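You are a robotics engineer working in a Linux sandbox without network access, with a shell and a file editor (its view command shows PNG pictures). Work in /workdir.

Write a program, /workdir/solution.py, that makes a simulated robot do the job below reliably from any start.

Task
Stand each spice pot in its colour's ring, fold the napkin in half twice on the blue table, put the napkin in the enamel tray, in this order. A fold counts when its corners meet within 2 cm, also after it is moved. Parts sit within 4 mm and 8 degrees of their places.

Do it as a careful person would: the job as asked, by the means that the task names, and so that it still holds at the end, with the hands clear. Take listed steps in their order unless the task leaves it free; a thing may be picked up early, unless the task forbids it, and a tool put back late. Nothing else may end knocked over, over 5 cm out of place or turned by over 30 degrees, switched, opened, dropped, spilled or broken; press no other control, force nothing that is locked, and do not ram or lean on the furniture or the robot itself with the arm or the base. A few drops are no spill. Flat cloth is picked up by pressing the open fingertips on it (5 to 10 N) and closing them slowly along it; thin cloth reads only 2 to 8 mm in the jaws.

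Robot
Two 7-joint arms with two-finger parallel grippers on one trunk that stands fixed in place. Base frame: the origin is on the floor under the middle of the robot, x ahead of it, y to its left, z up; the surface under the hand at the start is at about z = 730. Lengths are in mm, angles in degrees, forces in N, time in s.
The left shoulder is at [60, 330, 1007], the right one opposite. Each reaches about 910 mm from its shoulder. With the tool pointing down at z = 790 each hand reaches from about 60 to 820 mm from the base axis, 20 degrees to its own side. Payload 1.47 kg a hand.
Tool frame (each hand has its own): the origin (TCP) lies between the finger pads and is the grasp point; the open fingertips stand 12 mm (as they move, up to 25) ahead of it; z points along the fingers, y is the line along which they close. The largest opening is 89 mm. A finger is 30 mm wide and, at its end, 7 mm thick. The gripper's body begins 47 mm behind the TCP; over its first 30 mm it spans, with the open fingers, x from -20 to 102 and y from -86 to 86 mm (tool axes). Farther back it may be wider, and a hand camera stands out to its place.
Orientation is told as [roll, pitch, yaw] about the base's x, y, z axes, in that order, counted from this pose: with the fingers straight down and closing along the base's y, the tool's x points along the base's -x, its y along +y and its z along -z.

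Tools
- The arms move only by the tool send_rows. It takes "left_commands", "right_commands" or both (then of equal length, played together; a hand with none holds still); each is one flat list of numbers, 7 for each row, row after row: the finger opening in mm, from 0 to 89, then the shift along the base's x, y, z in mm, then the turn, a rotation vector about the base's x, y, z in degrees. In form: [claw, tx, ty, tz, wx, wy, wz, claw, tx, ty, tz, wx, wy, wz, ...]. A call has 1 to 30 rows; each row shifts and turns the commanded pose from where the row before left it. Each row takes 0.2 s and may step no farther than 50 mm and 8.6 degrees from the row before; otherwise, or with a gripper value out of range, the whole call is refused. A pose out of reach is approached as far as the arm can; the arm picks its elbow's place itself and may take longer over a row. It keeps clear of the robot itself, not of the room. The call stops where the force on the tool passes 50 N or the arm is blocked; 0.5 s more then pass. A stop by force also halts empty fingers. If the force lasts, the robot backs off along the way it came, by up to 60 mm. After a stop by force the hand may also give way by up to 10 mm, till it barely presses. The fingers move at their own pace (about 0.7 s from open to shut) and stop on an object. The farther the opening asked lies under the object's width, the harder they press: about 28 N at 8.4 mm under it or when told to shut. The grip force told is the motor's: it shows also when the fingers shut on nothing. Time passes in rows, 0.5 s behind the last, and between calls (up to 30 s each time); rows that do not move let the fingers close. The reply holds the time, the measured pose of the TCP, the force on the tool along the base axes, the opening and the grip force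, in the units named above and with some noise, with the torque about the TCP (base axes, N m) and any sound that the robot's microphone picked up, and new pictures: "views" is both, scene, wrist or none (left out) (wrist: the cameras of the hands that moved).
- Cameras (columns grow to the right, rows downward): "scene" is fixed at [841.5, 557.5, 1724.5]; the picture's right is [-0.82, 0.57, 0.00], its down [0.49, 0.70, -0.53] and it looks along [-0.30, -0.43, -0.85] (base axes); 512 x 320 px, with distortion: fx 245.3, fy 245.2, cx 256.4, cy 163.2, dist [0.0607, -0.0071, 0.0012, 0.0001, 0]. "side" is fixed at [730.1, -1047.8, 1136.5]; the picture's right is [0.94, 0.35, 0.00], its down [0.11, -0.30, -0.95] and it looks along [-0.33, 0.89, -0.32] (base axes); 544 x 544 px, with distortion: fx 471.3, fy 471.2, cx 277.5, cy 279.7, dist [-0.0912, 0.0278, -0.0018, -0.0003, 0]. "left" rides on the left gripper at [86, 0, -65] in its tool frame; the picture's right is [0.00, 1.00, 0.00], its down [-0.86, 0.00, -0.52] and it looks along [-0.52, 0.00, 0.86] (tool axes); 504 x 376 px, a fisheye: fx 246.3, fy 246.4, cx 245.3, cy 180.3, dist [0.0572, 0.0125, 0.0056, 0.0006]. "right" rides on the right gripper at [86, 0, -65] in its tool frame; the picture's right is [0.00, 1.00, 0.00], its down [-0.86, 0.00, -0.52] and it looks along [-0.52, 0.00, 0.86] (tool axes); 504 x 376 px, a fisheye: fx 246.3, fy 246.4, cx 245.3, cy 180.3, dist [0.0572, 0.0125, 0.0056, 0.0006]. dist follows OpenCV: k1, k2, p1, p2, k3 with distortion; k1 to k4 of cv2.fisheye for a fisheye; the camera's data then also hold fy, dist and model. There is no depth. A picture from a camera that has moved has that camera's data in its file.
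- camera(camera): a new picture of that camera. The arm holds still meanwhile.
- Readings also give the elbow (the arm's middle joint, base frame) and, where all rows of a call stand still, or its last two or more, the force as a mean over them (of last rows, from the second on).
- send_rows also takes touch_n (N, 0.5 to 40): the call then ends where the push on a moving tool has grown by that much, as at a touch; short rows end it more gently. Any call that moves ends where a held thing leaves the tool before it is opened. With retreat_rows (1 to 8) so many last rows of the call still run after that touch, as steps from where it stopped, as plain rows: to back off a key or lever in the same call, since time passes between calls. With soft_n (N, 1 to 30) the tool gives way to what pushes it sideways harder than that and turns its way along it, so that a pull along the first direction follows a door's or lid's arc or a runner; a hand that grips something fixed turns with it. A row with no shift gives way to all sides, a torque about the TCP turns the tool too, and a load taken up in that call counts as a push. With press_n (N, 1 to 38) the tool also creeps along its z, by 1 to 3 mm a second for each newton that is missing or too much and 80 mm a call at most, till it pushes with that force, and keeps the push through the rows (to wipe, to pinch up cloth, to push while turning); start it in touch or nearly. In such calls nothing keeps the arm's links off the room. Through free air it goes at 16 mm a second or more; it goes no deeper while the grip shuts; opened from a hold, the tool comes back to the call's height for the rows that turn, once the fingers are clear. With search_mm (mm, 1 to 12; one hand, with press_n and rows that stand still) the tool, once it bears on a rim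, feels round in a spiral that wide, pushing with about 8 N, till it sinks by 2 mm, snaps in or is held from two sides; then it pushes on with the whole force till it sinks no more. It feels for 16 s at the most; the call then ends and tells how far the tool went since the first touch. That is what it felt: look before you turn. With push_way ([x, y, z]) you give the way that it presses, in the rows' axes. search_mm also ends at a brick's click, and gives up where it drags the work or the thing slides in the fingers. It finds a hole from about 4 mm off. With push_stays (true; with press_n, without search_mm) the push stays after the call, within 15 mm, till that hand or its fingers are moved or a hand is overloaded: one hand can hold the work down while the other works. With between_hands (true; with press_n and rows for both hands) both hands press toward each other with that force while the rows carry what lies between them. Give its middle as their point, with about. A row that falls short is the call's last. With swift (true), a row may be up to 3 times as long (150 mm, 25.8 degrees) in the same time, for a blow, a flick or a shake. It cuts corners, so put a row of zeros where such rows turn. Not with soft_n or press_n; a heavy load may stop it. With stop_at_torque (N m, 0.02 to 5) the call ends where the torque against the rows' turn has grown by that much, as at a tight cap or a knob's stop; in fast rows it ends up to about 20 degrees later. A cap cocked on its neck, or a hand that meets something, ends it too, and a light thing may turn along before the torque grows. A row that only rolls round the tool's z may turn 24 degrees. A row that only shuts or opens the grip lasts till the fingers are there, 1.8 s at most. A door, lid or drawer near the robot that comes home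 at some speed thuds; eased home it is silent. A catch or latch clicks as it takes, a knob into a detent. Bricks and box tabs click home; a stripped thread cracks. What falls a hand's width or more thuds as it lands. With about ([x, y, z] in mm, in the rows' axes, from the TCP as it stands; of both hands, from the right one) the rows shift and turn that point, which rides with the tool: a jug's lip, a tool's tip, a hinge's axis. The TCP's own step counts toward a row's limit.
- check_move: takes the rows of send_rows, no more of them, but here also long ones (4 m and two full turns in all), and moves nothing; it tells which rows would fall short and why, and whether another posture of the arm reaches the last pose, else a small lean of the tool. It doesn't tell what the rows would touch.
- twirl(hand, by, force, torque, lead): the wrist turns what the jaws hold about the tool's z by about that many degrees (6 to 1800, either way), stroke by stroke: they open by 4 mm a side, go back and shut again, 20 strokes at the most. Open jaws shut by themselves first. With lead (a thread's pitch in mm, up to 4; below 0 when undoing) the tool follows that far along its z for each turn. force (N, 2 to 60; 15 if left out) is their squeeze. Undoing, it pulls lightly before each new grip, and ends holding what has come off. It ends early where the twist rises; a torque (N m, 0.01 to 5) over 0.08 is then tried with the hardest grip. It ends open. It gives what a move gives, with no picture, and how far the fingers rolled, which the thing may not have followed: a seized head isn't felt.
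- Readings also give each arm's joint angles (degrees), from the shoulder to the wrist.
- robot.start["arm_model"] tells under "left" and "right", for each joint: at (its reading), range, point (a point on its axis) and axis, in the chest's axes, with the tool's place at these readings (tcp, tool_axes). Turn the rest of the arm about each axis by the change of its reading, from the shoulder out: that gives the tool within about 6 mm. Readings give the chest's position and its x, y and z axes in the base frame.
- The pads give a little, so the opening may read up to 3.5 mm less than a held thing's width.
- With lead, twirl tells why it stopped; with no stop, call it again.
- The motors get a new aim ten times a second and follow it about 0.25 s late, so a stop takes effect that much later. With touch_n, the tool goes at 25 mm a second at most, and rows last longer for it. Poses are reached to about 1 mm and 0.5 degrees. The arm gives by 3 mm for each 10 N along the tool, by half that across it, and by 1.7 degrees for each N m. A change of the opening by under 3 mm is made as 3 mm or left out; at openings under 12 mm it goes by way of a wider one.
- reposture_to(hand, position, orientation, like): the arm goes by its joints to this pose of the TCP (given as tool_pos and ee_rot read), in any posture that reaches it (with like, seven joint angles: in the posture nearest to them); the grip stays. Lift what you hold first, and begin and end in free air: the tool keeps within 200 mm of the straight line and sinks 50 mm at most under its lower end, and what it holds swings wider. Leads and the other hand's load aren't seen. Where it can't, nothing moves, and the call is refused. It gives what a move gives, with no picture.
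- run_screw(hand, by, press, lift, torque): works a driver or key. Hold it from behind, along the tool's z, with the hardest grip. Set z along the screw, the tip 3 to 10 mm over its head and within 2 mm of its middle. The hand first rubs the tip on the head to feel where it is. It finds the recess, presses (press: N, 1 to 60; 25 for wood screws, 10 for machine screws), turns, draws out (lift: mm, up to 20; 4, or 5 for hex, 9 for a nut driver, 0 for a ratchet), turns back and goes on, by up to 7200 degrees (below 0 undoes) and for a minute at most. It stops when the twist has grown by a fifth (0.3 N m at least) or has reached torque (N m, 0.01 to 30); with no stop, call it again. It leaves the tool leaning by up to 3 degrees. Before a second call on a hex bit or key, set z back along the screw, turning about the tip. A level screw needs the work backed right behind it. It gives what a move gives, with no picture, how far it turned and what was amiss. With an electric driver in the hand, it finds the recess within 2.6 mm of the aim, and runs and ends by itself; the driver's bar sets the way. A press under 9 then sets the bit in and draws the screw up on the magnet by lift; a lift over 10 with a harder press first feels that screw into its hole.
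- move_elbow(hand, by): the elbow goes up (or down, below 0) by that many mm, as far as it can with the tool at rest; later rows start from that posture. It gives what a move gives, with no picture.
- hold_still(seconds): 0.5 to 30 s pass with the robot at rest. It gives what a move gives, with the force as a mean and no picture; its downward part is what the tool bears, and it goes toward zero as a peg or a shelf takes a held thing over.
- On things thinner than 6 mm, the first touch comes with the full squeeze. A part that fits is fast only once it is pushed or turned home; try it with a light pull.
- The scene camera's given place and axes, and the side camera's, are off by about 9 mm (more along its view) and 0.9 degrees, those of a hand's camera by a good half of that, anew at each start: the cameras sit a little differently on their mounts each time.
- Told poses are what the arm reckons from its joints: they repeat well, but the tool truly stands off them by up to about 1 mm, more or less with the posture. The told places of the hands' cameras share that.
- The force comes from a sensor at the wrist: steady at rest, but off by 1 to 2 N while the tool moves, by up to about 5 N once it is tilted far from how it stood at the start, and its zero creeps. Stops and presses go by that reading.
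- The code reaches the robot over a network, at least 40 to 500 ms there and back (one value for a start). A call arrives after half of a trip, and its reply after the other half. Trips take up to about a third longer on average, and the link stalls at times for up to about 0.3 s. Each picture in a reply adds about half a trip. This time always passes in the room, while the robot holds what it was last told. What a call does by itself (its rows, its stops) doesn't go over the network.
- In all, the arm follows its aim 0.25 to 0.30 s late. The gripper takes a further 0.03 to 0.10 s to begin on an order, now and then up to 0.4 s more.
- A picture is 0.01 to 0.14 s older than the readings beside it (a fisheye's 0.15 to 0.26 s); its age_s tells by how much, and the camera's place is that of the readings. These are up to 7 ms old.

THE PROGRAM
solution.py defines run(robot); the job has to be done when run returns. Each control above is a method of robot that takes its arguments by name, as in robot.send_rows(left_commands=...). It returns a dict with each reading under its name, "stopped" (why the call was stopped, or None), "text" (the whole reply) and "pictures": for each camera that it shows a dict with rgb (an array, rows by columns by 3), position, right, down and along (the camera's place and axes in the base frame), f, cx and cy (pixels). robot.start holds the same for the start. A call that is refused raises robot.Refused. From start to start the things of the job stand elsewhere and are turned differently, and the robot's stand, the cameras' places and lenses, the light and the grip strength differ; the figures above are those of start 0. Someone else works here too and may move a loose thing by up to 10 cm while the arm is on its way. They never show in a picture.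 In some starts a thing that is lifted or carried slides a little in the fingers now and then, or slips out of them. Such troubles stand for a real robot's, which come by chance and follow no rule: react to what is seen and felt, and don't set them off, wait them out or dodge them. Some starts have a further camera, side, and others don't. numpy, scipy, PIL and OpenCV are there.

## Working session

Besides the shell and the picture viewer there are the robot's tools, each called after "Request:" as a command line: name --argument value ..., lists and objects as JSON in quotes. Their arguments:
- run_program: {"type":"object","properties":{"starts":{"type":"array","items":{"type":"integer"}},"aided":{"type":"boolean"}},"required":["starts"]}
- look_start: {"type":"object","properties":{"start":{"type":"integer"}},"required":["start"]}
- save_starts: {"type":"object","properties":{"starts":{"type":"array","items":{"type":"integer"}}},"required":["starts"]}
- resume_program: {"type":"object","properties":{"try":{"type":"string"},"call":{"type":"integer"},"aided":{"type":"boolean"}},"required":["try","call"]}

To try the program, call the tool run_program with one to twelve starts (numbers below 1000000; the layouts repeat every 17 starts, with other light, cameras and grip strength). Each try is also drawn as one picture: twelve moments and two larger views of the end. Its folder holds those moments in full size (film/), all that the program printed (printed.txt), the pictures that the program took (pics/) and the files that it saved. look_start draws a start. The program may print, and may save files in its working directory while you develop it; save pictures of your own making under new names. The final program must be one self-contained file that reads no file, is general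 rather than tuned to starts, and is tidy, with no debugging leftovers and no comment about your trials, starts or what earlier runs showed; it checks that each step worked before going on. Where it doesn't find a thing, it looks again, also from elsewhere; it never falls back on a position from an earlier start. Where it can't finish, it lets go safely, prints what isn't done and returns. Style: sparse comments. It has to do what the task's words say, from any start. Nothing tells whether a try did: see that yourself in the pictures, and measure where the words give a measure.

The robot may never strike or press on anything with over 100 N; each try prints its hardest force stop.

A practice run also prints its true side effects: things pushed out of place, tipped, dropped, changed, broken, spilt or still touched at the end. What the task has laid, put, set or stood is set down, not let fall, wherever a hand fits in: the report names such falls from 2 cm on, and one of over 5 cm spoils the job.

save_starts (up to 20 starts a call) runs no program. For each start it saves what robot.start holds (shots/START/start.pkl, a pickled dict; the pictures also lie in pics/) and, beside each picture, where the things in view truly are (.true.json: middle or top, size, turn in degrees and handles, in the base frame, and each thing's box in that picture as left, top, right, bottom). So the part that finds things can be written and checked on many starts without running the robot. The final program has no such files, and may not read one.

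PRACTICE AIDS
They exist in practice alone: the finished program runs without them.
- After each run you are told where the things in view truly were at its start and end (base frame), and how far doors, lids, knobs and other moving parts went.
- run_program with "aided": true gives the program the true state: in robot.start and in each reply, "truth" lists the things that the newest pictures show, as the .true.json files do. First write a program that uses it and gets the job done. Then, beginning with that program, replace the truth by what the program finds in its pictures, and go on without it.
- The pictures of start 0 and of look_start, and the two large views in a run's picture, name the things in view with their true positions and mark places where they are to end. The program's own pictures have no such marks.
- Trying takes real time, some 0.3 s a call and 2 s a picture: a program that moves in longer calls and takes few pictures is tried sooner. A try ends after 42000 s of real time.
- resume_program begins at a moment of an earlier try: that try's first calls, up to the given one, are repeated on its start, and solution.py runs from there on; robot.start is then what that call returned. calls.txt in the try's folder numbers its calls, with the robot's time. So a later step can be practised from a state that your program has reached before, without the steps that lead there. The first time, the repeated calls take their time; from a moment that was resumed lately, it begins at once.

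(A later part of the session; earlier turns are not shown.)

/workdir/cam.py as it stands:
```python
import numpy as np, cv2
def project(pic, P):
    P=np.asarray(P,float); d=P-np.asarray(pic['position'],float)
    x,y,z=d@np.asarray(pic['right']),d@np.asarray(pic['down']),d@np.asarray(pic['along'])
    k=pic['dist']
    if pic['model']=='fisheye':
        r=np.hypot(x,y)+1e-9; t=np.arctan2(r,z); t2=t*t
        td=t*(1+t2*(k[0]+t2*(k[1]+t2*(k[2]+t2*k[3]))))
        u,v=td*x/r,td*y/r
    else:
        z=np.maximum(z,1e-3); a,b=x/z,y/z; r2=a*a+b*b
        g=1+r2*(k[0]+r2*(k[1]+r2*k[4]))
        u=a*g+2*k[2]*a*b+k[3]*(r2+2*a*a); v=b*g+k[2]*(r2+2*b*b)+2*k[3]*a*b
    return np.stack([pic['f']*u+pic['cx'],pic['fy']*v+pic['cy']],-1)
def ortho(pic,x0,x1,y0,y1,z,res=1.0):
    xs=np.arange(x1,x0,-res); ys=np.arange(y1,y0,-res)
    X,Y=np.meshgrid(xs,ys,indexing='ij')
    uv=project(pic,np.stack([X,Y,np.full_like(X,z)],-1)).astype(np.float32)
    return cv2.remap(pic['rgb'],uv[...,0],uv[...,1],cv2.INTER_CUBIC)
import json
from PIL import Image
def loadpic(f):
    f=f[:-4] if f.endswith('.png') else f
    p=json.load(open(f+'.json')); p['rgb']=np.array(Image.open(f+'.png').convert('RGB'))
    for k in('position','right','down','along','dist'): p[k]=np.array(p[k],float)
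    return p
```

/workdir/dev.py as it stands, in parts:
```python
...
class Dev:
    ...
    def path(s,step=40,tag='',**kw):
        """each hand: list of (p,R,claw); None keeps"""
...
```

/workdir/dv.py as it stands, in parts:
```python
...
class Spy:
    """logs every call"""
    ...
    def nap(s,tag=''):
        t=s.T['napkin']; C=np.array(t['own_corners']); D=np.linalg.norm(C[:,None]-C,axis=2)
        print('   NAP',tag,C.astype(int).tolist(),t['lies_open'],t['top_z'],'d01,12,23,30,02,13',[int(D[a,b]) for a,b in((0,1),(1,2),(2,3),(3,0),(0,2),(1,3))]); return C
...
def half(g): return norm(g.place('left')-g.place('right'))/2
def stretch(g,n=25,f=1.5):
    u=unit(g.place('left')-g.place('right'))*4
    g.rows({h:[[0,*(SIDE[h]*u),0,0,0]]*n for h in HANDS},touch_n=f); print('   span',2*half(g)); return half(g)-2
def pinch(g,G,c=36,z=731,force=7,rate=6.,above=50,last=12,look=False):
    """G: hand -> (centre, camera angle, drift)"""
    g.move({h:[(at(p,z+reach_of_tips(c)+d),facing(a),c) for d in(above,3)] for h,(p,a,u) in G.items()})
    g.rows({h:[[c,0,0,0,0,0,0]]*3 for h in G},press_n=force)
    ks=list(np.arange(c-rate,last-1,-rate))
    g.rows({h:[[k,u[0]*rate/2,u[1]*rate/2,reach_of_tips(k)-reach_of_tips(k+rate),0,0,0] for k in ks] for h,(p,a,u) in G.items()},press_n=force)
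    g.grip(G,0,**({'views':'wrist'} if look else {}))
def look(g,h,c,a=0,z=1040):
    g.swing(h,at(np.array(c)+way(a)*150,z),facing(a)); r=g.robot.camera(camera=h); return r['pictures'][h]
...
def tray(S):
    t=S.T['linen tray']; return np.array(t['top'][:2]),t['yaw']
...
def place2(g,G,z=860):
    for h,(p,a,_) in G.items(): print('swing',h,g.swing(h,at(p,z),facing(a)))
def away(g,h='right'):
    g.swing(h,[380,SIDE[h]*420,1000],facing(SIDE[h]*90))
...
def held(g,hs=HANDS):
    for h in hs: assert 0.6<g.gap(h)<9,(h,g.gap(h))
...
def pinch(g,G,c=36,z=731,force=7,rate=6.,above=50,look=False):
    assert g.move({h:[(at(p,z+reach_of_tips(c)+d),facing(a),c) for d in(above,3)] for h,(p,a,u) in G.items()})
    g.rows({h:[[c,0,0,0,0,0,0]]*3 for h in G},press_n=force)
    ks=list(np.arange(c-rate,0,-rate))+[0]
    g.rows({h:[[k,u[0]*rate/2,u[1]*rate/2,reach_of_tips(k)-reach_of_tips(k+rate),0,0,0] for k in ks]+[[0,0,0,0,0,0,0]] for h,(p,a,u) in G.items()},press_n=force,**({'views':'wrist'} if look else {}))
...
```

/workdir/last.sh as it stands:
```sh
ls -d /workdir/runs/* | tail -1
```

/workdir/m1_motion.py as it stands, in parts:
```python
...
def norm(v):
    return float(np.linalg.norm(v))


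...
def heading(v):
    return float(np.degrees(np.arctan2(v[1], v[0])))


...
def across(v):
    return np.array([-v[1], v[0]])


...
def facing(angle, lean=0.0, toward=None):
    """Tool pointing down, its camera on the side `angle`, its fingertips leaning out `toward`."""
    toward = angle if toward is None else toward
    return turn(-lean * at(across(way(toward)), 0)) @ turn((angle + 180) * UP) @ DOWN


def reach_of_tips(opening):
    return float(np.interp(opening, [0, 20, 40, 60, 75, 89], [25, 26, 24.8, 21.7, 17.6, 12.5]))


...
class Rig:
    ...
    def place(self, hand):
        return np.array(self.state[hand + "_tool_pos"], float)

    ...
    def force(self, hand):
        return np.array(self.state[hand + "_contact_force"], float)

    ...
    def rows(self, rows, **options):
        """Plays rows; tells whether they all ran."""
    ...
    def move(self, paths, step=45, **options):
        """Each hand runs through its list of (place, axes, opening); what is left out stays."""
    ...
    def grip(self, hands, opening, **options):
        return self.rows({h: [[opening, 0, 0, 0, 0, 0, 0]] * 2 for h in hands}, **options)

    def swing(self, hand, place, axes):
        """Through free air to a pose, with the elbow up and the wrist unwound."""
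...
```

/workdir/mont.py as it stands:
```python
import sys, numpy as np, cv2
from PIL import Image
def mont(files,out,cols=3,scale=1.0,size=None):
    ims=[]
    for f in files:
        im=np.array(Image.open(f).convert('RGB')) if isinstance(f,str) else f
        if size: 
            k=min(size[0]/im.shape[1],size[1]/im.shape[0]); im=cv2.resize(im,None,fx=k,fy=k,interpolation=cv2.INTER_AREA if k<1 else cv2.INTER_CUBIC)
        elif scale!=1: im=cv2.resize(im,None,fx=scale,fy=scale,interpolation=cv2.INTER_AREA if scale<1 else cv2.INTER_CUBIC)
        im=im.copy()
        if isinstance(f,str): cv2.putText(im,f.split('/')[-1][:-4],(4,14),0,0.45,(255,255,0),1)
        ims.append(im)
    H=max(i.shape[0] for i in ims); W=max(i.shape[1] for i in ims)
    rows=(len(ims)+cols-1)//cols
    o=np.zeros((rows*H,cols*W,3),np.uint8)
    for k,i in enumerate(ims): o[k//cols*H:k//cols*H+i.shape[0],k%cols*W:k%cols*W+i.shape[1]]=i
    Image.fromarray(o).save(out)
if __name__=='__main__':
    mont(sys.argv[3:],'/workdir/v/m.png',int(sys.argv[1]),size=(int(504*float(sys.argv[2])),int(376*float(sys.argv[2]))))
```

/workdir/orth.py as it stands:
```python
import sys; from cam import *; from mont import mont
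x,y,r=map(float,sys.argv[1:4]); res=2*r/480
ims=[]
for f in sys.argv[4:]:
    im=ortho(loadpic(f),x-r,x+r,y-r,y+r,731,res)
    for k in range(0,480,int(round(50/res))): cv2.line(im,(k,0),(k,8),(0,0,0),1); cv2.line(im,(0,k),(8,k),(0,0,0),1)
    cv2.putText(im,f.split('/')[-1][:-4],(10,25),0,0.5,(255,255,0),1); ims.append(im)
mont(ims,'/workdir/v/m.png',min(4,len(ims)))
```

```bash
cd /workdir && ls runs/036_start5/pics; cat > /tmp/a.py <<'E'
import sys; sys.path.insert(0,'/workdir')
from cam import *; from mont import mont
import glob
fs=sorted(glob.glob('/workdir/runs/036_start5/pics/*left.png'))[-3:]
ims=[ortho(loadpic(f),344-140,344+140,369-140,369+140,737,0.5) for f in fs[:2]]+[cv2.resize(loadpic(fs[2])['rgb'],None,fx=1.4,fy=1.4)]
mont(ims,'/workdir/v/m.png',3)
E
python3 /tmp/a.py
```

```text
013_left.json
013_left.png
016_left.json
016_left.png
019_left.json
019_left.png
```

View /workdir/v/m.png

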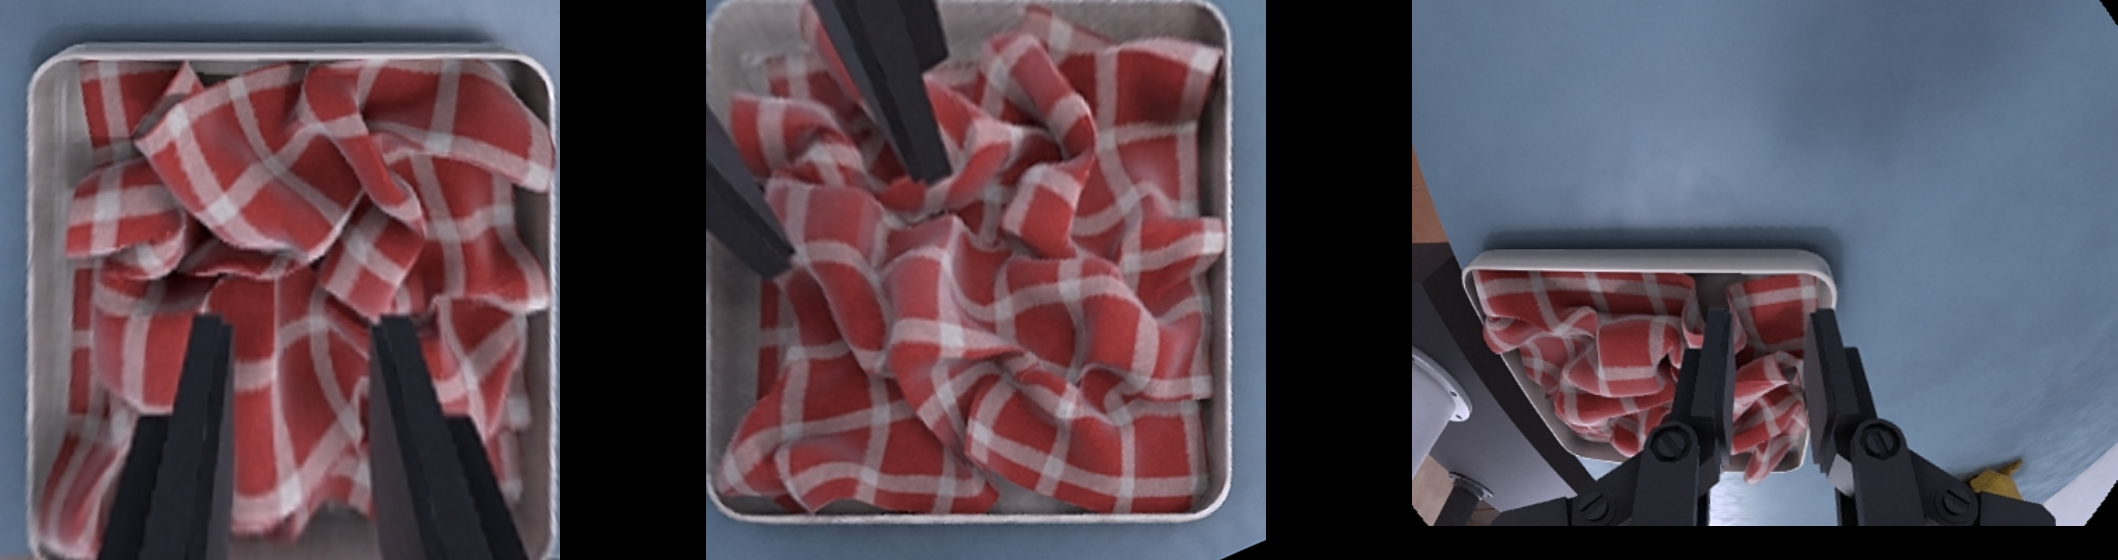

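```bash
cd /workdir && cat >> dv.py <<'E'
def two(g,path,w,claw=None,phi=90,**kw):
    """path: list of (x,y,z) of the middle; hands keep their axes"""
    return g.move({h:[(np.array(p,float)+SIDE[h]*w*at(way(phi),0),None,claw) for p in path] for h in HANDS},**kw)
def unpinch(g,U,c=36,force=5,rate=6.,lift=60,z=731):
    g.move({h:[(at(g.place(h),z+25+1),)] for h in U})
    g.rows({h:[[0,0,0,0,0,0,0]]*3 for h in U},press_n=force)
    ks=list(np.arange(12,c+1,rate)); prev=[0]+ks
    g.rows({h:[[k,u[0]*(k-p)/2,u[1]*(k-p)/2,reach_of_tips(k)-reach_of_tips(p),0,0,0] for k,p in zip(ks,prev)]+[[ks[-1],0,0,0,0,0,0]] for h,u in U.items()},press_n=force)
    g.rows({h:[[ks[-1],0,0,d,0,0,0] for d in(10,lift/2,lift/2)] for h in U})
def shot(S,g,c=None,h='left'):
    if c is None: c=S.nap()[:,:2].mean(0)
    o='right' if h=='left' else 'left'
    away(g,o); g.grip([h],88); look(g,h,c,0,1060) if c[0]<480 else look(g,h,c,180-50*SIDE[h],1060)
E
cat > solution.py <<'E'
import sys; sys.path.insert(0,'/workdir')
from dv import *
def run(robot):
    S=Spy(robot); g=Rig(S); C=S.nap()[:,:2]; c,a=tray(S); u=way(a); v=across(u); xn=210; yc=62
    G={'right':(c+90*u+min((C[2]-c)@v-22,83)*v,heading(u),u*0),'left':(c-79*u+92*v,heading(v),u*0)}
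    place2(g,G); pinch(g,G,c=40,z=735); held(g,G)
    m=(g.place('left')+g.place('right'))[:2]/2
    assert two(g,[at(m,840)],half(g)); S.nap(); S.camera(camera='scene')
    assert two(g,[at(m+[-40,-30],1000)],115)
    assert two(g,[(xn+60,yc+60,1090),(xn+10,yc,1085)],125); S.nap(); w=stretch(g,12); S.nap(); S.camera(camera='side'); S.camera(camera='scene')
    assert two(g,[(xn-5,yc,1060),(xn+65,yc,1030),(xn+335,yc,780),(xn+350,yc,760)],w); S.nap()
    unpinch(g,{'left':way(90),'right':way(0)},c=42); S.nap()
    shot(S,g)
E
```

```text
(no output)
```

Request:
resume_program --try "034_start5" --call 7 --aided true

```text
start 5: the program crashed; ended at 29 s after 5 calls; force stops 0; side effects: napkin is still touched; picture: runs/037_start5/film.png
truly, at the start (base frame, mm): spice stand middle [548.0, -306.0, 743.0], turned -89.0 degrees; salt pot middle [447.0, -472.0, 758.0], turned 93.0 degrees; pepper pot middle [526.0, -462.0, 758.0], turned -37.0 degrees; chilli pot middle [431.0, -278.0, 758.0], turned -115.0 degrees; turmeric pot middle [618.0, -467.0, 758.0], turned 65.0 degrees; coriander pot middle [743.0, -465.0, 758.0], turned -32.0 degrees; cumin pot middle [463.0, -546.0, 758.0], turned -77.0 degrees; ginger pot middle [567.0, -519.0, 758.0], turned -179.0 degrees; cloves pot middle [350.0, -302.0, 758.0], turned 116.0 degrees; napkin middle [679.0, 411.0, 749.0], its own corners [[565.0, 458.0, 735.0], [634.0, 261.0, 735.0], [787.0, 335.0, 735.0], [718.0, 545.0, 735.0]], 39% lying open; blue table top [640.0, 45.0, 730.0], turned -90.0 degrees; linen tray top [681.0, 411.0, 734.0], turned -64.0 degrees; folded teal t-shirt middle [778.0, -262.0, 761.0], turned -89.0 degrees; folded teal t-shirt middle [789.0, -269.0, 740.0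], turned -91.0 degrees
truly, at the end (base frame, mm): spice stand middle [548.0, -306.0, 743.0], turned -89.0 degrees; salt pot middle [447.0, -472.0, 758.0], turned 93.0 degrees; pepper pot middle [526.0, -462.0, 758.0], turned -37.0 degrees; chilli pot middle [431.0, -278.0, 758.0], turned -115.0 degrees; turmeric pot middle [618.0, -467.0, 758.0], turned 65.0 degrees; coriander pot middle [743.0, -465.0, 758.0], turned -32.0 degrees; cumin pot middle [463.0, -546.0, 758.0], turned -77.0 degrees; ginger pot middle [567.0, -519.0, 758.0], turned -179.0 degrees; cloves pot middle [350.0, -302.0, 758.0], turned 116.0 degrees; napkin middle [347.0, 377.0, 747.0], its own corners [[250.0, 484.0, 735.0], [230.0, 255.0, 735.0], [396.0, 254.0, 734.0], [437.0, 483.0, 734.0]], 44% lying open; blue table top [640.0, 45.0, 730.0], turned -90.0 degrees; linen tray top [344.0, 369.0, 734.0], turned -90.0 degrees; enamel tray middle [344.0, 369.0, 742.0], turned -90.0 degrees; yellow t-shirt middle [730.0, 53.0, 763.0], its own corners (two of the hem, then the upper outer ends) [[677.0, -26.0, 732.0], [657.0, 149.0, 735.0], [725.0, 120.0, 731.0], [733.0, 31.0, 731.0]], the middle of its top edge [747.0, 117.0, 732.0], 18% lying open
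Traceback (most recent call last):
  File "solution.py", line 6, in run
    place2(g,G); pinch(g,G,c=40,z=735); held(g,G)
                                        ~~~~^^^^^
  File "/workdir/dv.py", line 79, in held
    for h in hs: assert 0.6<g.gap(h)<9,(h,g.gap(h))
                        ^^^^^^^^^^^^^^
AssertionError: ('left', 0.0)
```

```bash
cd /workdir && cut -c1-200 $(./last.sh)/log.txt; python3 mont.py 4 0.9 $(./last.sh)/film/*  2>&1 | tail -1; ls $(./last.sh)/film
```

```text
   NAP  [[250, 484, 735], [230, 255, 735], [429, 254, 735], [453, 472, 735]] 0.45 784.0 d01,12,23,30,02,13 [229, 199, 219, 203, 291, 311]
1 repo  2s t21  |r [408 278 860] y90 F[0 0 0] gap88.9 g0 q[ 60  57   0  49   0  74 150]
swing right True
2 repo  1s t23  |l [436 449 861] y180 F[0 0 0] gap24.0 g0 q[-23  -5   5 142   1  43 -18]
swing left True
3 send  6s t25  |l [436 447 763] y-180 F[0 0 0] gap40.0 g0 |r [407 280 764] y90 F[0 0 0] gap40.5 g0
4 send press_n=7 5s t26  |l [438 447 761] y-180 F[-1  0  7] gap40.5 g1 |r [408 281 760] y90 F[ 0 -1  7] gap40.5 g0
5 send press_n=7 15s t29  |l [438 447 761] y-180 F[-1 -1  7] gap0.0 g23 |r [408 282 761] y90 F[1 0 7] gap2.9 g28
00_16s.png
01_16s.png
02_23s.png
03_23s.png
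04_23s.png
05_23s.png
06_29s.png
07_29s.png
08_29s.png
09_29s.png
10_29s.png
11_29s.png
```

```bash
cd /workdir && cat > solution.py <<'E'
import sys; sys.path.insert(0,'/workdir')
from dv import *
def run(robot):
    S=Spy(robot); g=Rig(S); C=S.nap()[:,:2]; c,a=tray(S); u=way(a); v=across(u); xn=210; yc=62
    G={'left':(c-79*u+92*v,heading(v),u*0)}
    place2(g,G); c=40; z=735
    g.move({h:[(at(p,z+reach_of_tips(c)+d),facing(a),c) for d in(50,3)] for h,(p,a,u) in G.items()},views='wrist')
    g.rows({h:[[c,0,0,0,0,0,0]]*3 for h in G},press_n=7,views='wrist'); S.nap()
    for ks in([34,28],[22,16],[10,0,0]):
        g.rows({h:[[k,0,0,0,0,0,0] for k in ks] for h in G},press_n=7,views='wrist'); S.nap()
    g.go('left',g.place('left')+[0,0,40],views='wrist'); S.nap()
E
```

```text
(no output)
```

Request:
resume_program --try "034_start5" --call 7 --aided true

```text
start 5: the program ran to its end; ended at 28 s after 7 calls; force stops 0; side effects: none; picture: runs/038_start5/film.png
truly, at the start (base frame, mm): spice stand middle [548.0, -306.0, 743.0], turned -89.0 degrees; salt pot middle [447.0, -472.0, 758.0], turned 93.0 degrees; pepper pot middle [526.0, -462.0, 758.0], turned -37.0 degrees; chilli pot middle [431.0, -278.0, 758.0], turned -115.0 degrees; turmeric pot middle [618.0, -467.0, 758.0], turned 65.0 degrees; coriander pot middle [743.0, -465.0, 758.0], turned -32.0 degrees; cumin pot middle [463.0, -546.0, 758.0], turned -77.0 degrees; ginger pot middle [567.0, -519.0, 758.0], turned -179.0 degrees; cloves pot middle [350.0, -302.0, 758.0], turned 116.0 degrees; napkin middle [679.0, 411.0, 749.0], its own corners [[565.0, 458.0, 735.0], [634.0, 261.0, 735.0], [787.0, 335.0, 735.0], [718.0, 545.0, 735.0]], 39% lying open; blue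 table top [640.0, 45.0, 730.0], turned -90.0 degrees; linen tray top [681.0, 411.0, 734.0], turned -64.0 degrees; folded teal t-shirt middle [778.0, -262.0, 761.0], turned -89.0 degrees; folded teal t-shirt middle [789.0, -269.0, 740.0], turned -91.0 degrees
truly, at the end (base frame, mm): spice stand middle [548.0, -306.0, 743.0], turned -89.0 degrees; salt pot middle [447.0, -472.0, 758.0], turned 93.0 degrees; pepper pot middle [526.0, -462.0, 758.0], turned -37.0 degrees; chilli pot middle [431.0, -278.0, 758.0], turned -115.0 degrees; turmeric pot middle [618.0, -467.0, 758.0], turned 65.0 degrees; coriander pot middle [743.0, -465.0, 758.0], turned -32.0 degrees; cumin pot middle [463.0, -546.0, 758.0], turned -77.0 degrees; ginger pot middle [567.0, -519.0, 758.0], turned -179.0 degrees; cloves pot middle [350.0, -302.0, 758.0], turned 116.0 degrees; napkin middle [347.0, 378.0, 748.0], its own corners [[250.0, 484.0, 735.0], [231.0, 255.0, 735.0], [433.0, 256.0, 735.0], [435.0, 483.0, 735.0]], 46% lying open; blue table top [640.0, 45.0, 730.0], turned -90.0 degrees; linen tray top [344.0, 369.0, 734.0], turned -90.0 degrees; enamel tray middle [344.0, 369.0, 742.0], turned -90.0 degrees; inner sleeve middle [470.0, -665.0, 767.0], turned 0.0 degrees; outer sleeve middle [580.0, -695.0, 764.0], turned 0.0 degrees; flame spreader middle [455.0, -760.0, 743.0], turned 0.0 degrees
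```

```bash
cd /workdir && cat > crop.py <<'E'
import sys,glob; from cam import *; from mont import mont
import subprocess
d=subprocess.check_output('./last.sh',shell=True).decode().strip()
name=sys.argv[1]; x0,x1,y0,y1=map(int,sys.argv[2:6]); k=float(sys.argv[6]); cols=int(sys.argv[7])
fs=sorted(glob.glob(d+f'/pics/*{name}.png')); fs=[f for f in fs if not f.split('/')[-1].startswith('000')]
mont([cv2.resize(loadpic(f)['rgb'][y0:y1,x0:x1],None,fx=k,fy=k,interpolation=cv2.INTER_CUBIC) for f in fs],'/workdir/v/m.png',cols)
E
cut -c1-160 $(./last.sh)/log.txt; python3 crop.py left 165 325 150 290 3 3
```

```text
   NAP  [[250, 484, 735], [230, 255, 735], [429, 254, 735], [453, 472, 735]] 0.45 784.0 d01,12,23,30,02,13 [229, 199, 219, 203, 291, 311]
1 repo  1s t19  |l [435 449 860] y180 F[0 0 0] gap24.0 g0 q[-23  -5   5 142   1  43 -18]
swing left True
2 send  4s t22  |l [437 448 763] y180 F[0 0 0] gap40.0 g0
3 send press_n=7 5s t23  |l [438 448 760] y180 F[-1 -1  8] gap40.5 g2
   NAP  [[250, 484, 735], [230, 255, 735], [429, 254, 735], [439, 469, 735]] 0.45 784.0 d01,12,23,30,02,13 [229, 199, 215, 189, 291, 299]
4 send press_n=7 6s t24  |l [439 448 762] y-180 F[ 0 -1  8] gap27.9 g2
   NAP  [[250, 484, 735], [230, 255, 735], [429, 254, 735], [439, 475, 735]] 0.45 784.0 d01,12,23,30,02,13 [229, 199, 221, 189, 291, 303]
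5 send press_n=7 5s t26  |l [439 447 762] y180 F[ 0 -1  6] gap15.6 g0
   NAP  [[250, 484, 735], [230, 255, 735], [429, 254, 735], [438, 480, 735]] 0.45 784.0 d01,12,23,30,02,13 [229, 199, 226, 188, 291, 306]
6 send press_n=7 6s t27  |l [438 447 761] y-180 F[-1 -1  6] gap0.0 g23
   NAP  [[250, 484, 735], [231, 255, 735], [433, 256, 736], [435, 483, 734]] 0.46 786.0 d01,12,23,30,02,13 [229, 202, 227, 185, 292, 305]
7 send  3s t28  |l [436 447 798] y-180 F[0 0 0] gap0.0 g22
   NAP  [[250, 484, 735], [231, 255, 735], [433, 256, 735], [435, 483, 735]] 0.46 785.0 d01,12,23,30,02,13 [229, 202, 227, 185, 292, 305]
```

View /workdir/v/m.png

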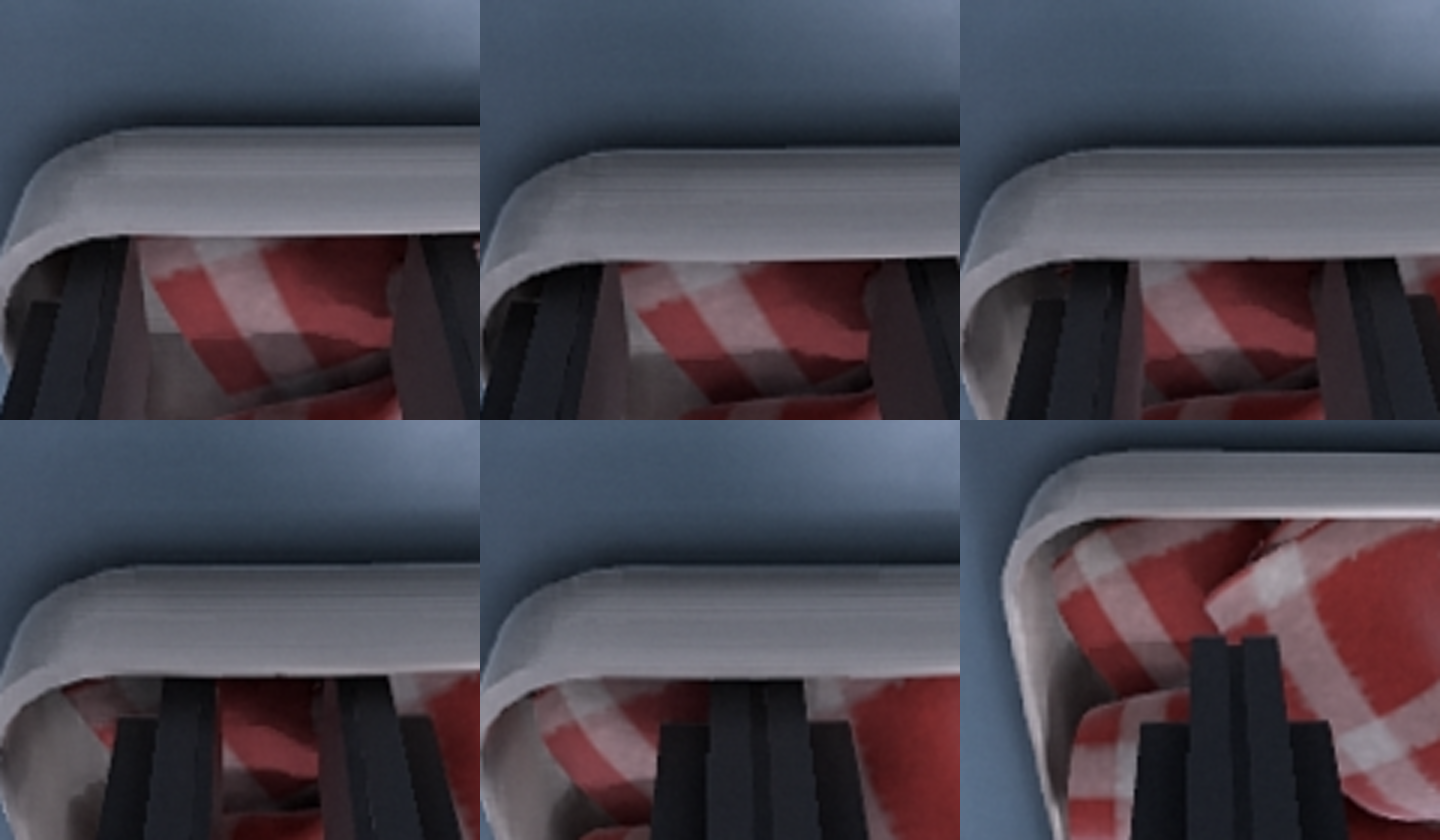

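```bash
cd /workdir && cat >> dv.py <<'E'
def pinch(g,G,c=40,z=731,force=7,rate=6.,above=50,look=False,lean=3,drift=0):
    """G: hand -> (centre, camera angle, outward direction along the closing line)"""
    P={}
    for h,(p,a,o) in G.items():
        R=facing(a,lean*norm(o),heading(-o)); P[h]=(at(p,z+c/2*np.sin(np.radians(lean*norm(o))))-R[:,2]*reach_of_tips(c),R)
    assert g.move({h:[(p+UP*d,R,c) for d in(above,3)] for h,(p,R) in P.items()})
    g.rows({h:[[c,0,0,0,0,0,0]]*3 for h in G},press_n=force)
    ks=list(np.arange(c-rate,0,-rate))+[0]
    g.rows({h:[[k,*(o*drift*rate/2),reach_of_tips(k)-reach_of_tips(k+rate)-rate/2*np.sin(np.radians(lean*norm(o))),0,0,0] for k in ks]+[[0,0,0,0,0,0,0]] for h,(p,a,o) in G.items()},press_n=force,**({'views':'wrist'} if look else {}))
    print('   gaps',[g.gap(h) for h in G])
E
cat > solution.py <<'E'
import sys; sys.path.insert(0,'/workdir')
from dv import *
def run(robot):
    S=Spy(robot); g=Rig(S); C=S.nap()[:,:2]; c,a=tray(S); u=way(a); v=across(u); xn=210; yc=62
    G={'right':(c+90*u+min((C[2]-c)@v-28,83)*v,heading(u),u*0),'left':(c-74*u+90*v,heading(v),-u)}
    place2(g,G); pinch(g,G,c=42,z=735,lean=6,look=True); held(g,G)
    m=(g.place('left')+g.place('right'))[:2]/2
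    assert two(g,[at(m,840)],half(g)); S.nap()
    assert two(g,[at(m+[-40,-30],1000)],115)
    assert two(g,[(xn+60,yc+60,1090),(xn+10,yc,1085)],125); S.nap(); w=stretch(g,12); S.nap(); S.camera(camera='side')
    assert two(g,[(xn-5,yc,1060),(xn+65,yc,1030),(xn+335,yc,800),(xn+360,yc,790)],w); S.nap()
    assert two(g,[(xn+350,yc,760)],w-10); S.nap()
    unpinch(g,{'left':way(90),'right':way(0)},c=42); S.nap()
    shot(S,g)
E
cat > o.sh <<'E'
d=$(./last.sh); grep -E "NAP|span|gaps|>|REF|Error|stopped|##" $d/log.txt | cut -c1-170
E
chmod +x o.sh
```

```text
(no output)
```

Request:
resume_program --try "034_start5" --call 7 --aided true

```text
start 5: the program ran to its end; ended at 60 s after 20 calls; force stops 0; side effects: none; picture: runs/039_start5/film.png
truly, at the start (base frame, mm): spice stand middle [548.0, -306.0, 743.0], turned -89.0 degrees; salt pot middle [447.0, -472.0, 758.0], turned 93.0 degrees; pepper pot middle [526.0, -462.0, 758.0], turned -37.0 degrees; chilli pot middle [431.0, -278.0, 758.0], turned -115.0 degrees; turmeric pot middle [618.0, -467.0, 758.0], turned 65.0 degrees; coriander pot middle [743.0, -465.0, 758.0], turned -32.0 degrees; cumin pot middle [463.0, -546.0, 758.0], turned -77.0 degrees; ginger pot middle [567.0, -519.0, 758.0], turned -179.0 degrees; cloves pot middle [350.0, -302.0, 758.0], turned 116.0 degrees; napkin middle [679.0, 411.0, 749.0], its own corners [[565.0, 458.0, 735.0], [634.0, 261.0, 735.0], [787.0, 335.0, 735.0], [718.0, 545.0, 735.0]], 39% lying open; blue table top [640.0, 45.0, 730.0], turned -90.0 degrees; linen tray top [681.0, 411.0, 734.0], turned -64.0 degrees; folded teal t-shirt middle [778.0, -262.0, 761.0], turned -89.0 degrees; folded teal t-shirt middle [789.0, -269.0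, 740.0], turned -91.0 degrees
truly, at the end (base frame, mm): spice stand middle [548.0, -306.0, 743.0], turned -89.0 degrees; salt pot middle [447.0, -472.0, 758.0], turned 93.0 degrees; pepper pot middle [526.0, -462.0, 758.0], turned -37.0 degrees; chilli pot middle [431.0, -278.0, 758.0], turned -115.0 degrees; turmeric pot middle [618.0, -467.0, 758.0], turned 65.0 degrees; coriander pot middle [743.0, -465.0, 758.0], turned -32.0 degrees; cumin pot middle [463.0, -546.0, 758.0], turned -77.0 degrees; ginger pot middle [567.0, -519.0, 758.0], turned -179.0 degrees; cloves pot middle [350.0, -302.0, 758.0], turned 116.0 degrees; napkin middle [461.0, 63.0, 734.0], its own corners [[268.0, 204.0, 731.0], [365.0, -103.0, 756.0], [553.0, -83.0, 731.0], [590.0, 232.0, 731.0]], 80% lying open; blue table top [640.0, 45.0, 730.0], turned -90.0 degrees; linen tray top [344.0, 369.0, 734.0], turned -90.0 degrees; yellow t-shirt middle [730.0, 53.0, 763.0], its own corners (two of the hem, then the upper outer ends) [[677.0, -26.0, 732.0], [657.0, 149.0, 735.0], [725.0, 120.0, 731.0], [733.0, 31.0, 731.0]], the middle of its top edge [747.0, 117.0, 732.0], 18% lying open; inner sleeve middle [470.0, -665.0, 767.0], turned 0.0 degrees; outer sleeve middle [580.0, -695.0, 764.0], turned 0.0 degrees; flame spreader middle [455.0, -760.0, 743.0], turned 0.0 degrees
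```

```bash
cd /workdir && ./o.sh; ls $(./last.sh)/pics
```

```text
   NAP  [[250, 484, 735], [230, 255, 735], [429, 254, 735], [453, 472, 735]] 0.45 784.0 d01,12,23,30,02,13 [229, 199, 219, 203, 291, 311]
   gaps [8.8, 5.9]
   NAP  [[250, 484, 735], [230, 255, 735], [423, 249, 781], [450, 447, 795]] 0.45 820.0 d01,12,23,30,02,13 [229, 198, 200, 212, 295, 298]
   NAP  [[231, 164, 731], [212, -115, 812], [218, -84, 1028], [255, 185, 1043]] 0.19 1072.0 d01,12,23,30,02,13 [291, 218, 271, 313, 387, 381]
9 send touch_n=1.5 7s t43 stopped in row 7 (left hand): the force on the tool changed  |l [ 221  209 1085] y-180 F[ 0 -1  0] gap1.5 g28 |r [ 220  -85 1085] y90 F[0 1 0] g
   span 293.7000680966894
   NAP  [[233, 160, 738], [231, -117, 813], [212, -80, 1031], [254, 207, 1043]] 0.14 1072.0 d01,12,23,30,02,13 [286, 221, 290, 309, 379, 398]
   NAP  [[270, 193, 731], [370, -114, 742], [553, -80, 741], [599, 214, 749]] 0.79 777.0 d01,12,23,30,02,13 [323, 186, 297, 330, 393, 400]
   NAP  [[270, 194, 731], [370, -114, 742], [544, -90, 731], [582, 209, 731]] 0.79 757.0 d01,12,23,30,02,13 [324, 175, 301, 312, 394, 386]
   NAP  [[268, 204, 731], [365, -103, 756], [553, -83, 731], [590, 232, 731]] 0.8 759.0 d01,12,23,30,02,13 [322, 190, 317, 323, 404, 404]
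   NAP  [[268, 204, 731], [365, -103, 756], [553, -83, 731], [590, 232, 731]] 0.8 759.0 d01,12,23,30,02,13 [322, 190, 317, 323, 404, 404]
018_left.json
018_left.png
018_right.json
018_right.png
025_side.json
025_side.png
038_left.json
038_left.png
```

```bash
cd /workdir && cat > /tmp/a.py <<'E'
import sys; sys.path.insert(0,'/workdir')
from cam import *; from mont import mont
d='/workdir/runs/039_start5/pics/'
ims=[cv2.resize(loadpic(d+'025_side')['rgb'][180:400,150:370],None,fx=2.4,fy=2.4,interpolation=cv2.INTER_CUBIC),ortho(loadpic(d+'038_left'),200,680,-180,300,731,0.9)]
mont(ims,'/workdir/v/m.png',3)
E
python3 /tmp/a.py
```

```text
(no output)
```

View /workdir/v/m.png

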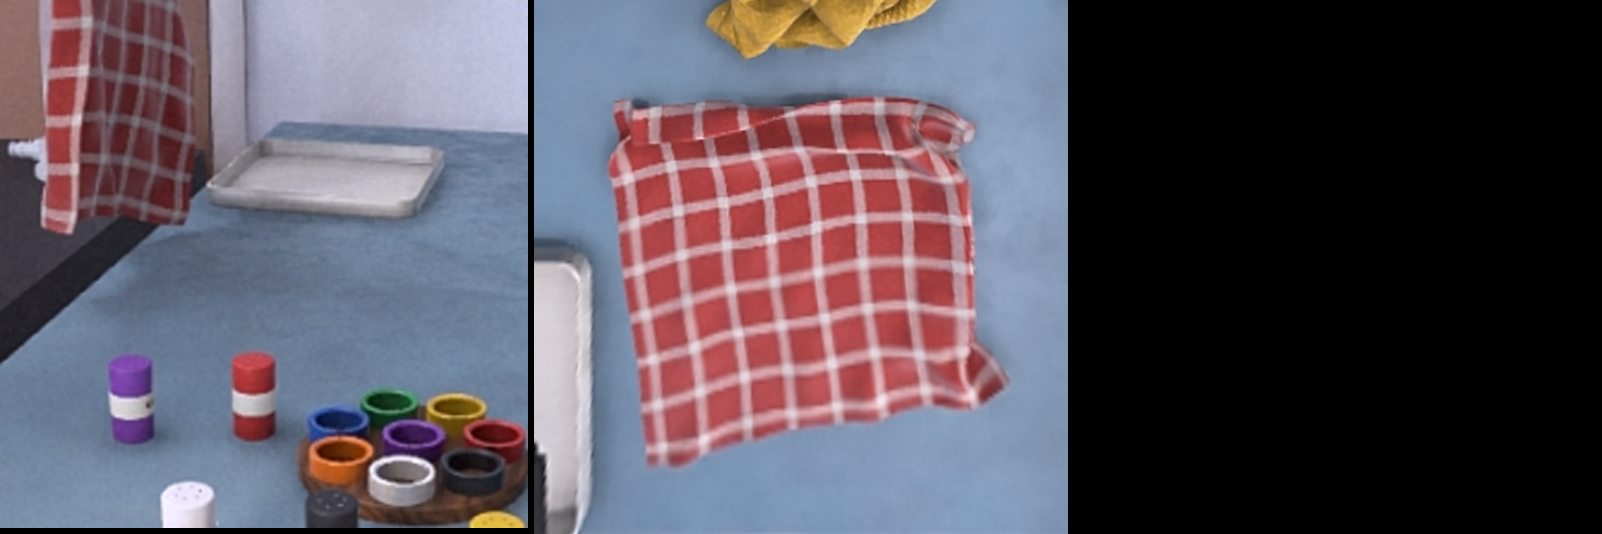

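```bash
cd /workdir && tail -3 runs/039_start5/calls.txt | cut -c1-100; cat >> dv.py <<'E'
def pin(g,h,p,a,f=8):
    g.grip([h],0); assert g.swing(h,at(p,830),facing(a))
    g.go(h,at(p,759)); g.rows({h:[[0,0,0,0,0,0,0]]*4},press_n=f,push_stays=True)
def stroke(g,h,p,q,a,f=2,step=8,first=False):
    p,q=np.array(p,float),np.array(q,float); n=int(norm(q-p)/step)+1
    if first: g.grip([h],0); assert g.swing(h,at(p,830),facing(a))
    assert g.move({h:[(at(p,790),facing(a),0),(at(p,758),)]})
    g.rows({h:[[0,0,0,0,0,0,0]]*3+[[0,*((q-p)/n),0,0,0,0]]*n},press_n=f)
    g.go(h,g.place(h)+[0,0,35])
E
cat > solution.py <<'E'
import sys; sys.path.insert(0,'/workdir')
from dv import *
def run(robot):
    S=Spy(robot); g=Rig(S); C=S.nap()[:,:2]
    pin(g,'left',[420,150],90)
    stroke(g,'right',[420,-10],[335,-150],-120,first=True); S.nap()
    stroke(g,'right',[480,-10],[600,-130],-45); S.nap()
    g.go('left',g.place('left')+[0,0,60]); away(g,'left')
    pin(g,'right',[420,40],-120)
    stroke(g,'left',[510,170],[640,170],0,first=True); S.nap()
    stroke(g,'left',[510,110],[640,110],0); S.nap()
    g.go('right',g.place('right')+[0,0,60])
    shot(S,g)
E
```

```text
25 57.6 s send_rows
26 59.4 s reposture_to
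27 59.5 s camera
```

Request:
resume_program --try "039_start5" --call 27 --aided true

```text
start 5: the program crashed; ended at 81 s after 10 calls; force stops 1, the hardest at 96 N; side effects: napkin is still touched; picture: runs/040_start5/film.png
truly, at the start (base frame, mm): spice stand middle [548.0, -306.0, 743.0], turned -89.0 degrees; salt pot middle [447.0, -472.0, 758.0], turned 93.0 degrees; pepper pot middle [526.0, -462.0, 758.0], turned -37.0 degrees; chilli pot middle [431.0, -278.0, 758.0], turned -115.0 degrees; turmeric pot middle [618.0, -467.0, 758.0], turned 65.0 degrees; coriander pot middle [743.0, -465.0, 758.0], turned -32.0 degrees; cumin pot middle [463.0, -546.0, 758.0], turned -77.0 degrees; ginger pot middle [567.0, -519.0, 758.0], turned -179.0 degrees; cloves pot middle [350.0, -302.0, 758.0], turned 116.0 degrees; napkin middle [679.0, 411.0, 749.0], its own corners [[565.0, 458.0, 735.0], [634.0, 261.0, 735.0], [787.0, 335.0, 735.0], [718.0, 545.0, 735.0]], 39% lying open; blue table top [640.0, 45.0, 730.0], turned -90.0 degrees; linen tray top [681.0, 411.0, 734.0], turned -64.0 degrees; folded teal t-shirt middle [778.0, -262.0, 761.0], turned -89.0 degrees; folded teal t-shirt middle [789.0, -269.0, 740.0], turned -91.0 degrees
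truly, at the end (base frame, mm): spice stand middle [548.0, -306.0, 743.0], turned -89.0 degrees; salt pot middle [447.0, -472.0, 758.0], turned 93.0 degrees; pepper pot middle [526.0, -462.0, 758.0], turned -37.0 degrees; chilli pot middle [431.0, -278.0, 758.0], turned -115.0 degrees; turmeric pot middle [618.0, -467.0, 758.0], turned 65.0 degrees; coriander pot middle [743.0, -465.0, 758.0], turned -32.0 degrees; cumin pot middle [463.0, -546.0, 758.0], turned -77.0 degrees; ginger pot middle [567.0, -519.0, 758.0], turned -179.0 degrees; cloves pot middle [350.0, -302.0, 758.0], turned 116.0 degrees; napkin middle [443.0, 54.0, 738.0], its own corners [[302.0, 207.0, 731.0], [385.0, 54.0, 737.0], [467.0, -126.0, 731.0], [575.0, 175.0, 731.0]], 51% lying open; blue table top [640.0, 45.0, 730.0], turned -90.0 degrees; linen tray top [344.0, 369.0, 734.0], turned -90.0 degrees; enamel tray middle [344.0, 369.0, 742.0], turned -90.0 degrees; yellow t-shirt middle [730.0, 53.0, 763.0], its own corners (two of the hem, then the upper outer ends) [[677.0, -26.0, 732.0], [657.0, 149.0, 735.0], [725.0, 120.0, 731.0], [733.0, 31.0, 731.0]], the middle of its top edge [747.0, 117.0, 732.0], 18% lying open; folded teal t-shirt middle [778.0, -262.0, 761.0], turned -89.0 degrees; folded teal t-shirt middle [789.0, -269.0, 740.0], turned -91.0 degrees
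Traceback (most recent call last):
  File "solution.py", line 7, in run
    stroke(g,'right',[480,-10],[600,-130],-45); S.nap()
    ~~~~~~^^^^^^^^^^^^^^^^^^^^^^^^^^^^^^^^^^^^
  File "/workdir/dv.py", line 150, in stroke
    assert g.move({h:[(at(p,790),facing(a),0),(at(p,758),)]})
           ~~~~~~^^^^^^^^^^^^^^^^^^^^^^^^^^^^^^^^^^^^^^^^^^^^
AssertionError
```

```bash
cd /workdir && cat > v.sh <<'E'
# top views of the last N hand pictures of the newest run
d=${D:-$(./last.sh)}; n=${1:-1}; python3 orth.py ${2:-440} ${3:-60} ${4:-250} $(ls $d/pics/*{left,right}.png 2>/dev/null | sort | tail -$n)
E
chmod +x v.sh; ./o.sh; bash v.sh 1
```

```text
   NAP  [[268, 204, 731], [365, -103, 756], [553, -83, 731], [590, 232, 731]] 0.8 759.0 d01,12,23,30,02,13 [322, 190, 317, 323, 404, 404]
   NAP  [[313, 132, 733], [295, -188, 731], [466, -149, 732], [565, 150, 731]] 0.65 776.0 d01,12,23,30,02,13 [320, 175, 314, 252, 319, 432]
10 send  13s t81 stopped in row 11 (right hand): the force on the tool passed |r [470 -29 758] y134 F[0 0 0] gap0.0 g15
     > stops so far: 1, the hardest at 96 N
```

View /workdir/v/m.png

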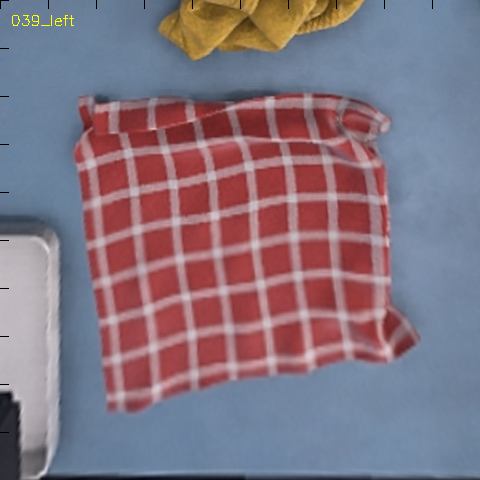

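```bash
cd /workdir && cut -c1-220 runs/040_start5/log.txt; ls runs/040_start5/film
```

```text
   NAP  [[268, 204, 731], [365, -103, 756], [553, -83, 731], [590, 232, 731]] 0.8 759.0 d01,12,23,30,02,13 [322, 190, 317, 323, 404, 404]
1 send  1s t61  |l [ 594   63 1060] y-180 F[0 0 0] gap0.0 g22
2 repo  2s t64  |l [420 150 830] y-90 F[0 0 0] gap0.0 g23 q[ 28   0  -1 142   0  38 117]
3 send  1s t65  |l [421 149 759] y-90 F[0 0 0] gap0.0 g22
4 send press_n=8 4s t66  |l [421 149 756] y-90 F[-1  2  9] gap0.0 g23
5 send  4s t68  |r [ 380 -420 1000] y90 F[0 0 0] gap0.0 g15
6 repo  10s t71  |r [420 -10 830] y60 F[0 0 0] gap0.0 g15 q[ 40  14   1 125  -1  42 162]
7 send  4s t72  |r [420 -11 758] y60 F[0 0 0] gap0.0 g15
8 send press_n=2 21s t77  |r [ 349 -129  759] y61 F[12 42  0] gap0.0 g14
9 send  4s t78  |r [ 347 -131  792] y61 F[14 46 -7] gap0.0 g14
   NAP  [[313, 132, 733], [295, -188, 731], [466, -149, 732], [565, 150, 731]] 0.65 776.0 d01,12,23,30,02,13 [320, 175, 314, 252, 319, 432]
10 send  13s t81 stopped in row 11 (right hand): the force on the tool passed |r [470 -29 758] y134 F[0 0 0] gap0.0 g15
     > stops so far: 1, the hardest at 96 N
00_16s.png
01_23s.png
02_34s.png
03_41s.png
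04_47s.png
05_52s.png
06_52s.png
07_58s.png
08_64s.png
09_71s.png
10_77s.png
11_81s.png
```

```bash
cd /workdir && python3 - <<'E'
from PIL import Image; import numpy as np, cv2
from mont import mont
fs=['runs/040_start5/film/'+f for f in('09_71s.png','10_77s.png','11_81s.png')]
ims=[np.array(Image.open(f).convert('RGB')) for f in fs]; print(ims[0].shape)
mont([cv2.resize(i[60:230,160:380],None,fx=2.6,fy=2.6,interpolation=cv2.INTER_CUBIC) for i in ims],'v/m.png',3)
E
```

```text
(400, 640, 3)
```

View /workdir/v/m.png

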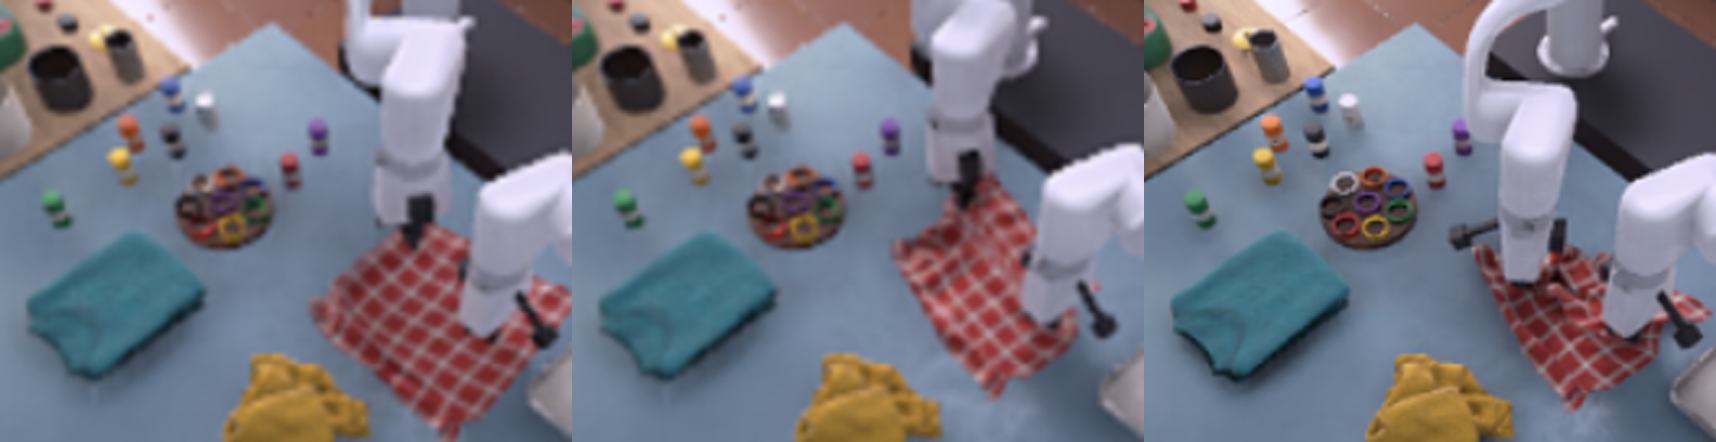

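```bash
cd /workdir && cat >> dv.py <<'E'
def pin(g,h,p,a,f=8,c=24):
    g.grip([h],c); assert g.swing(h,at(p,830),facing(a))
    g.go(h,at(p,759.5)); g.rows({h:[[c,0,0,0,0,0,0]]*4},press_n=f,push_stays=True)
def stroke(g,h,p,q,a,f=2,step=8,first=False,c=24):
    p,q=np.array(p,float),np.array(q,float); n=int(norm(q-p)/step)+1
    if first: g.grip([h],c); assert g.swing(h,at(p,830),facing(a))
    assert g.move({h:[(at(p,790),facing(a),c),(at(p,758.5),)]})
    g.rows({h:[[c,0,0,0,0,0,0]]*3},press_n=f)
    for k in range(0,n,6):
        g.rows({h:[[c,*((q-p)/n),0,0,0,0]]*min(6,n-k)},press_n=f); print('   ## F',g.force(h),g.place(h))
        if norm(g.force(h))>15: break
    g.go(h,g.place(h)+[0,0,35])
E
cat > solution.py <<'E'
import sys; sys.path.insert(0,'/workdir')
from dv import *
def run(robot):
    S=Spy(robot); g=Rig(S); C=S.nap()[:,:2]
    pin(g,'left',[420,150],90)
    stroke(g,'right',[420,-10],[335,-150],-60,first=True); S.nap()
    stroke(g,'right',[480,-10],[600,-130],-120); S.nap()
    g.go('left',g.place('left')+[0,0,60]); away(g,'left')
    pin(g,'right',[420,40],-120)
    stroke(g,'left',[510,170],[640,170],90,first=True); S.nap()
    g.go('right',g.place('right')+[0,0,60])
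    shot(S,g)
E
```

```text
(no output)
```

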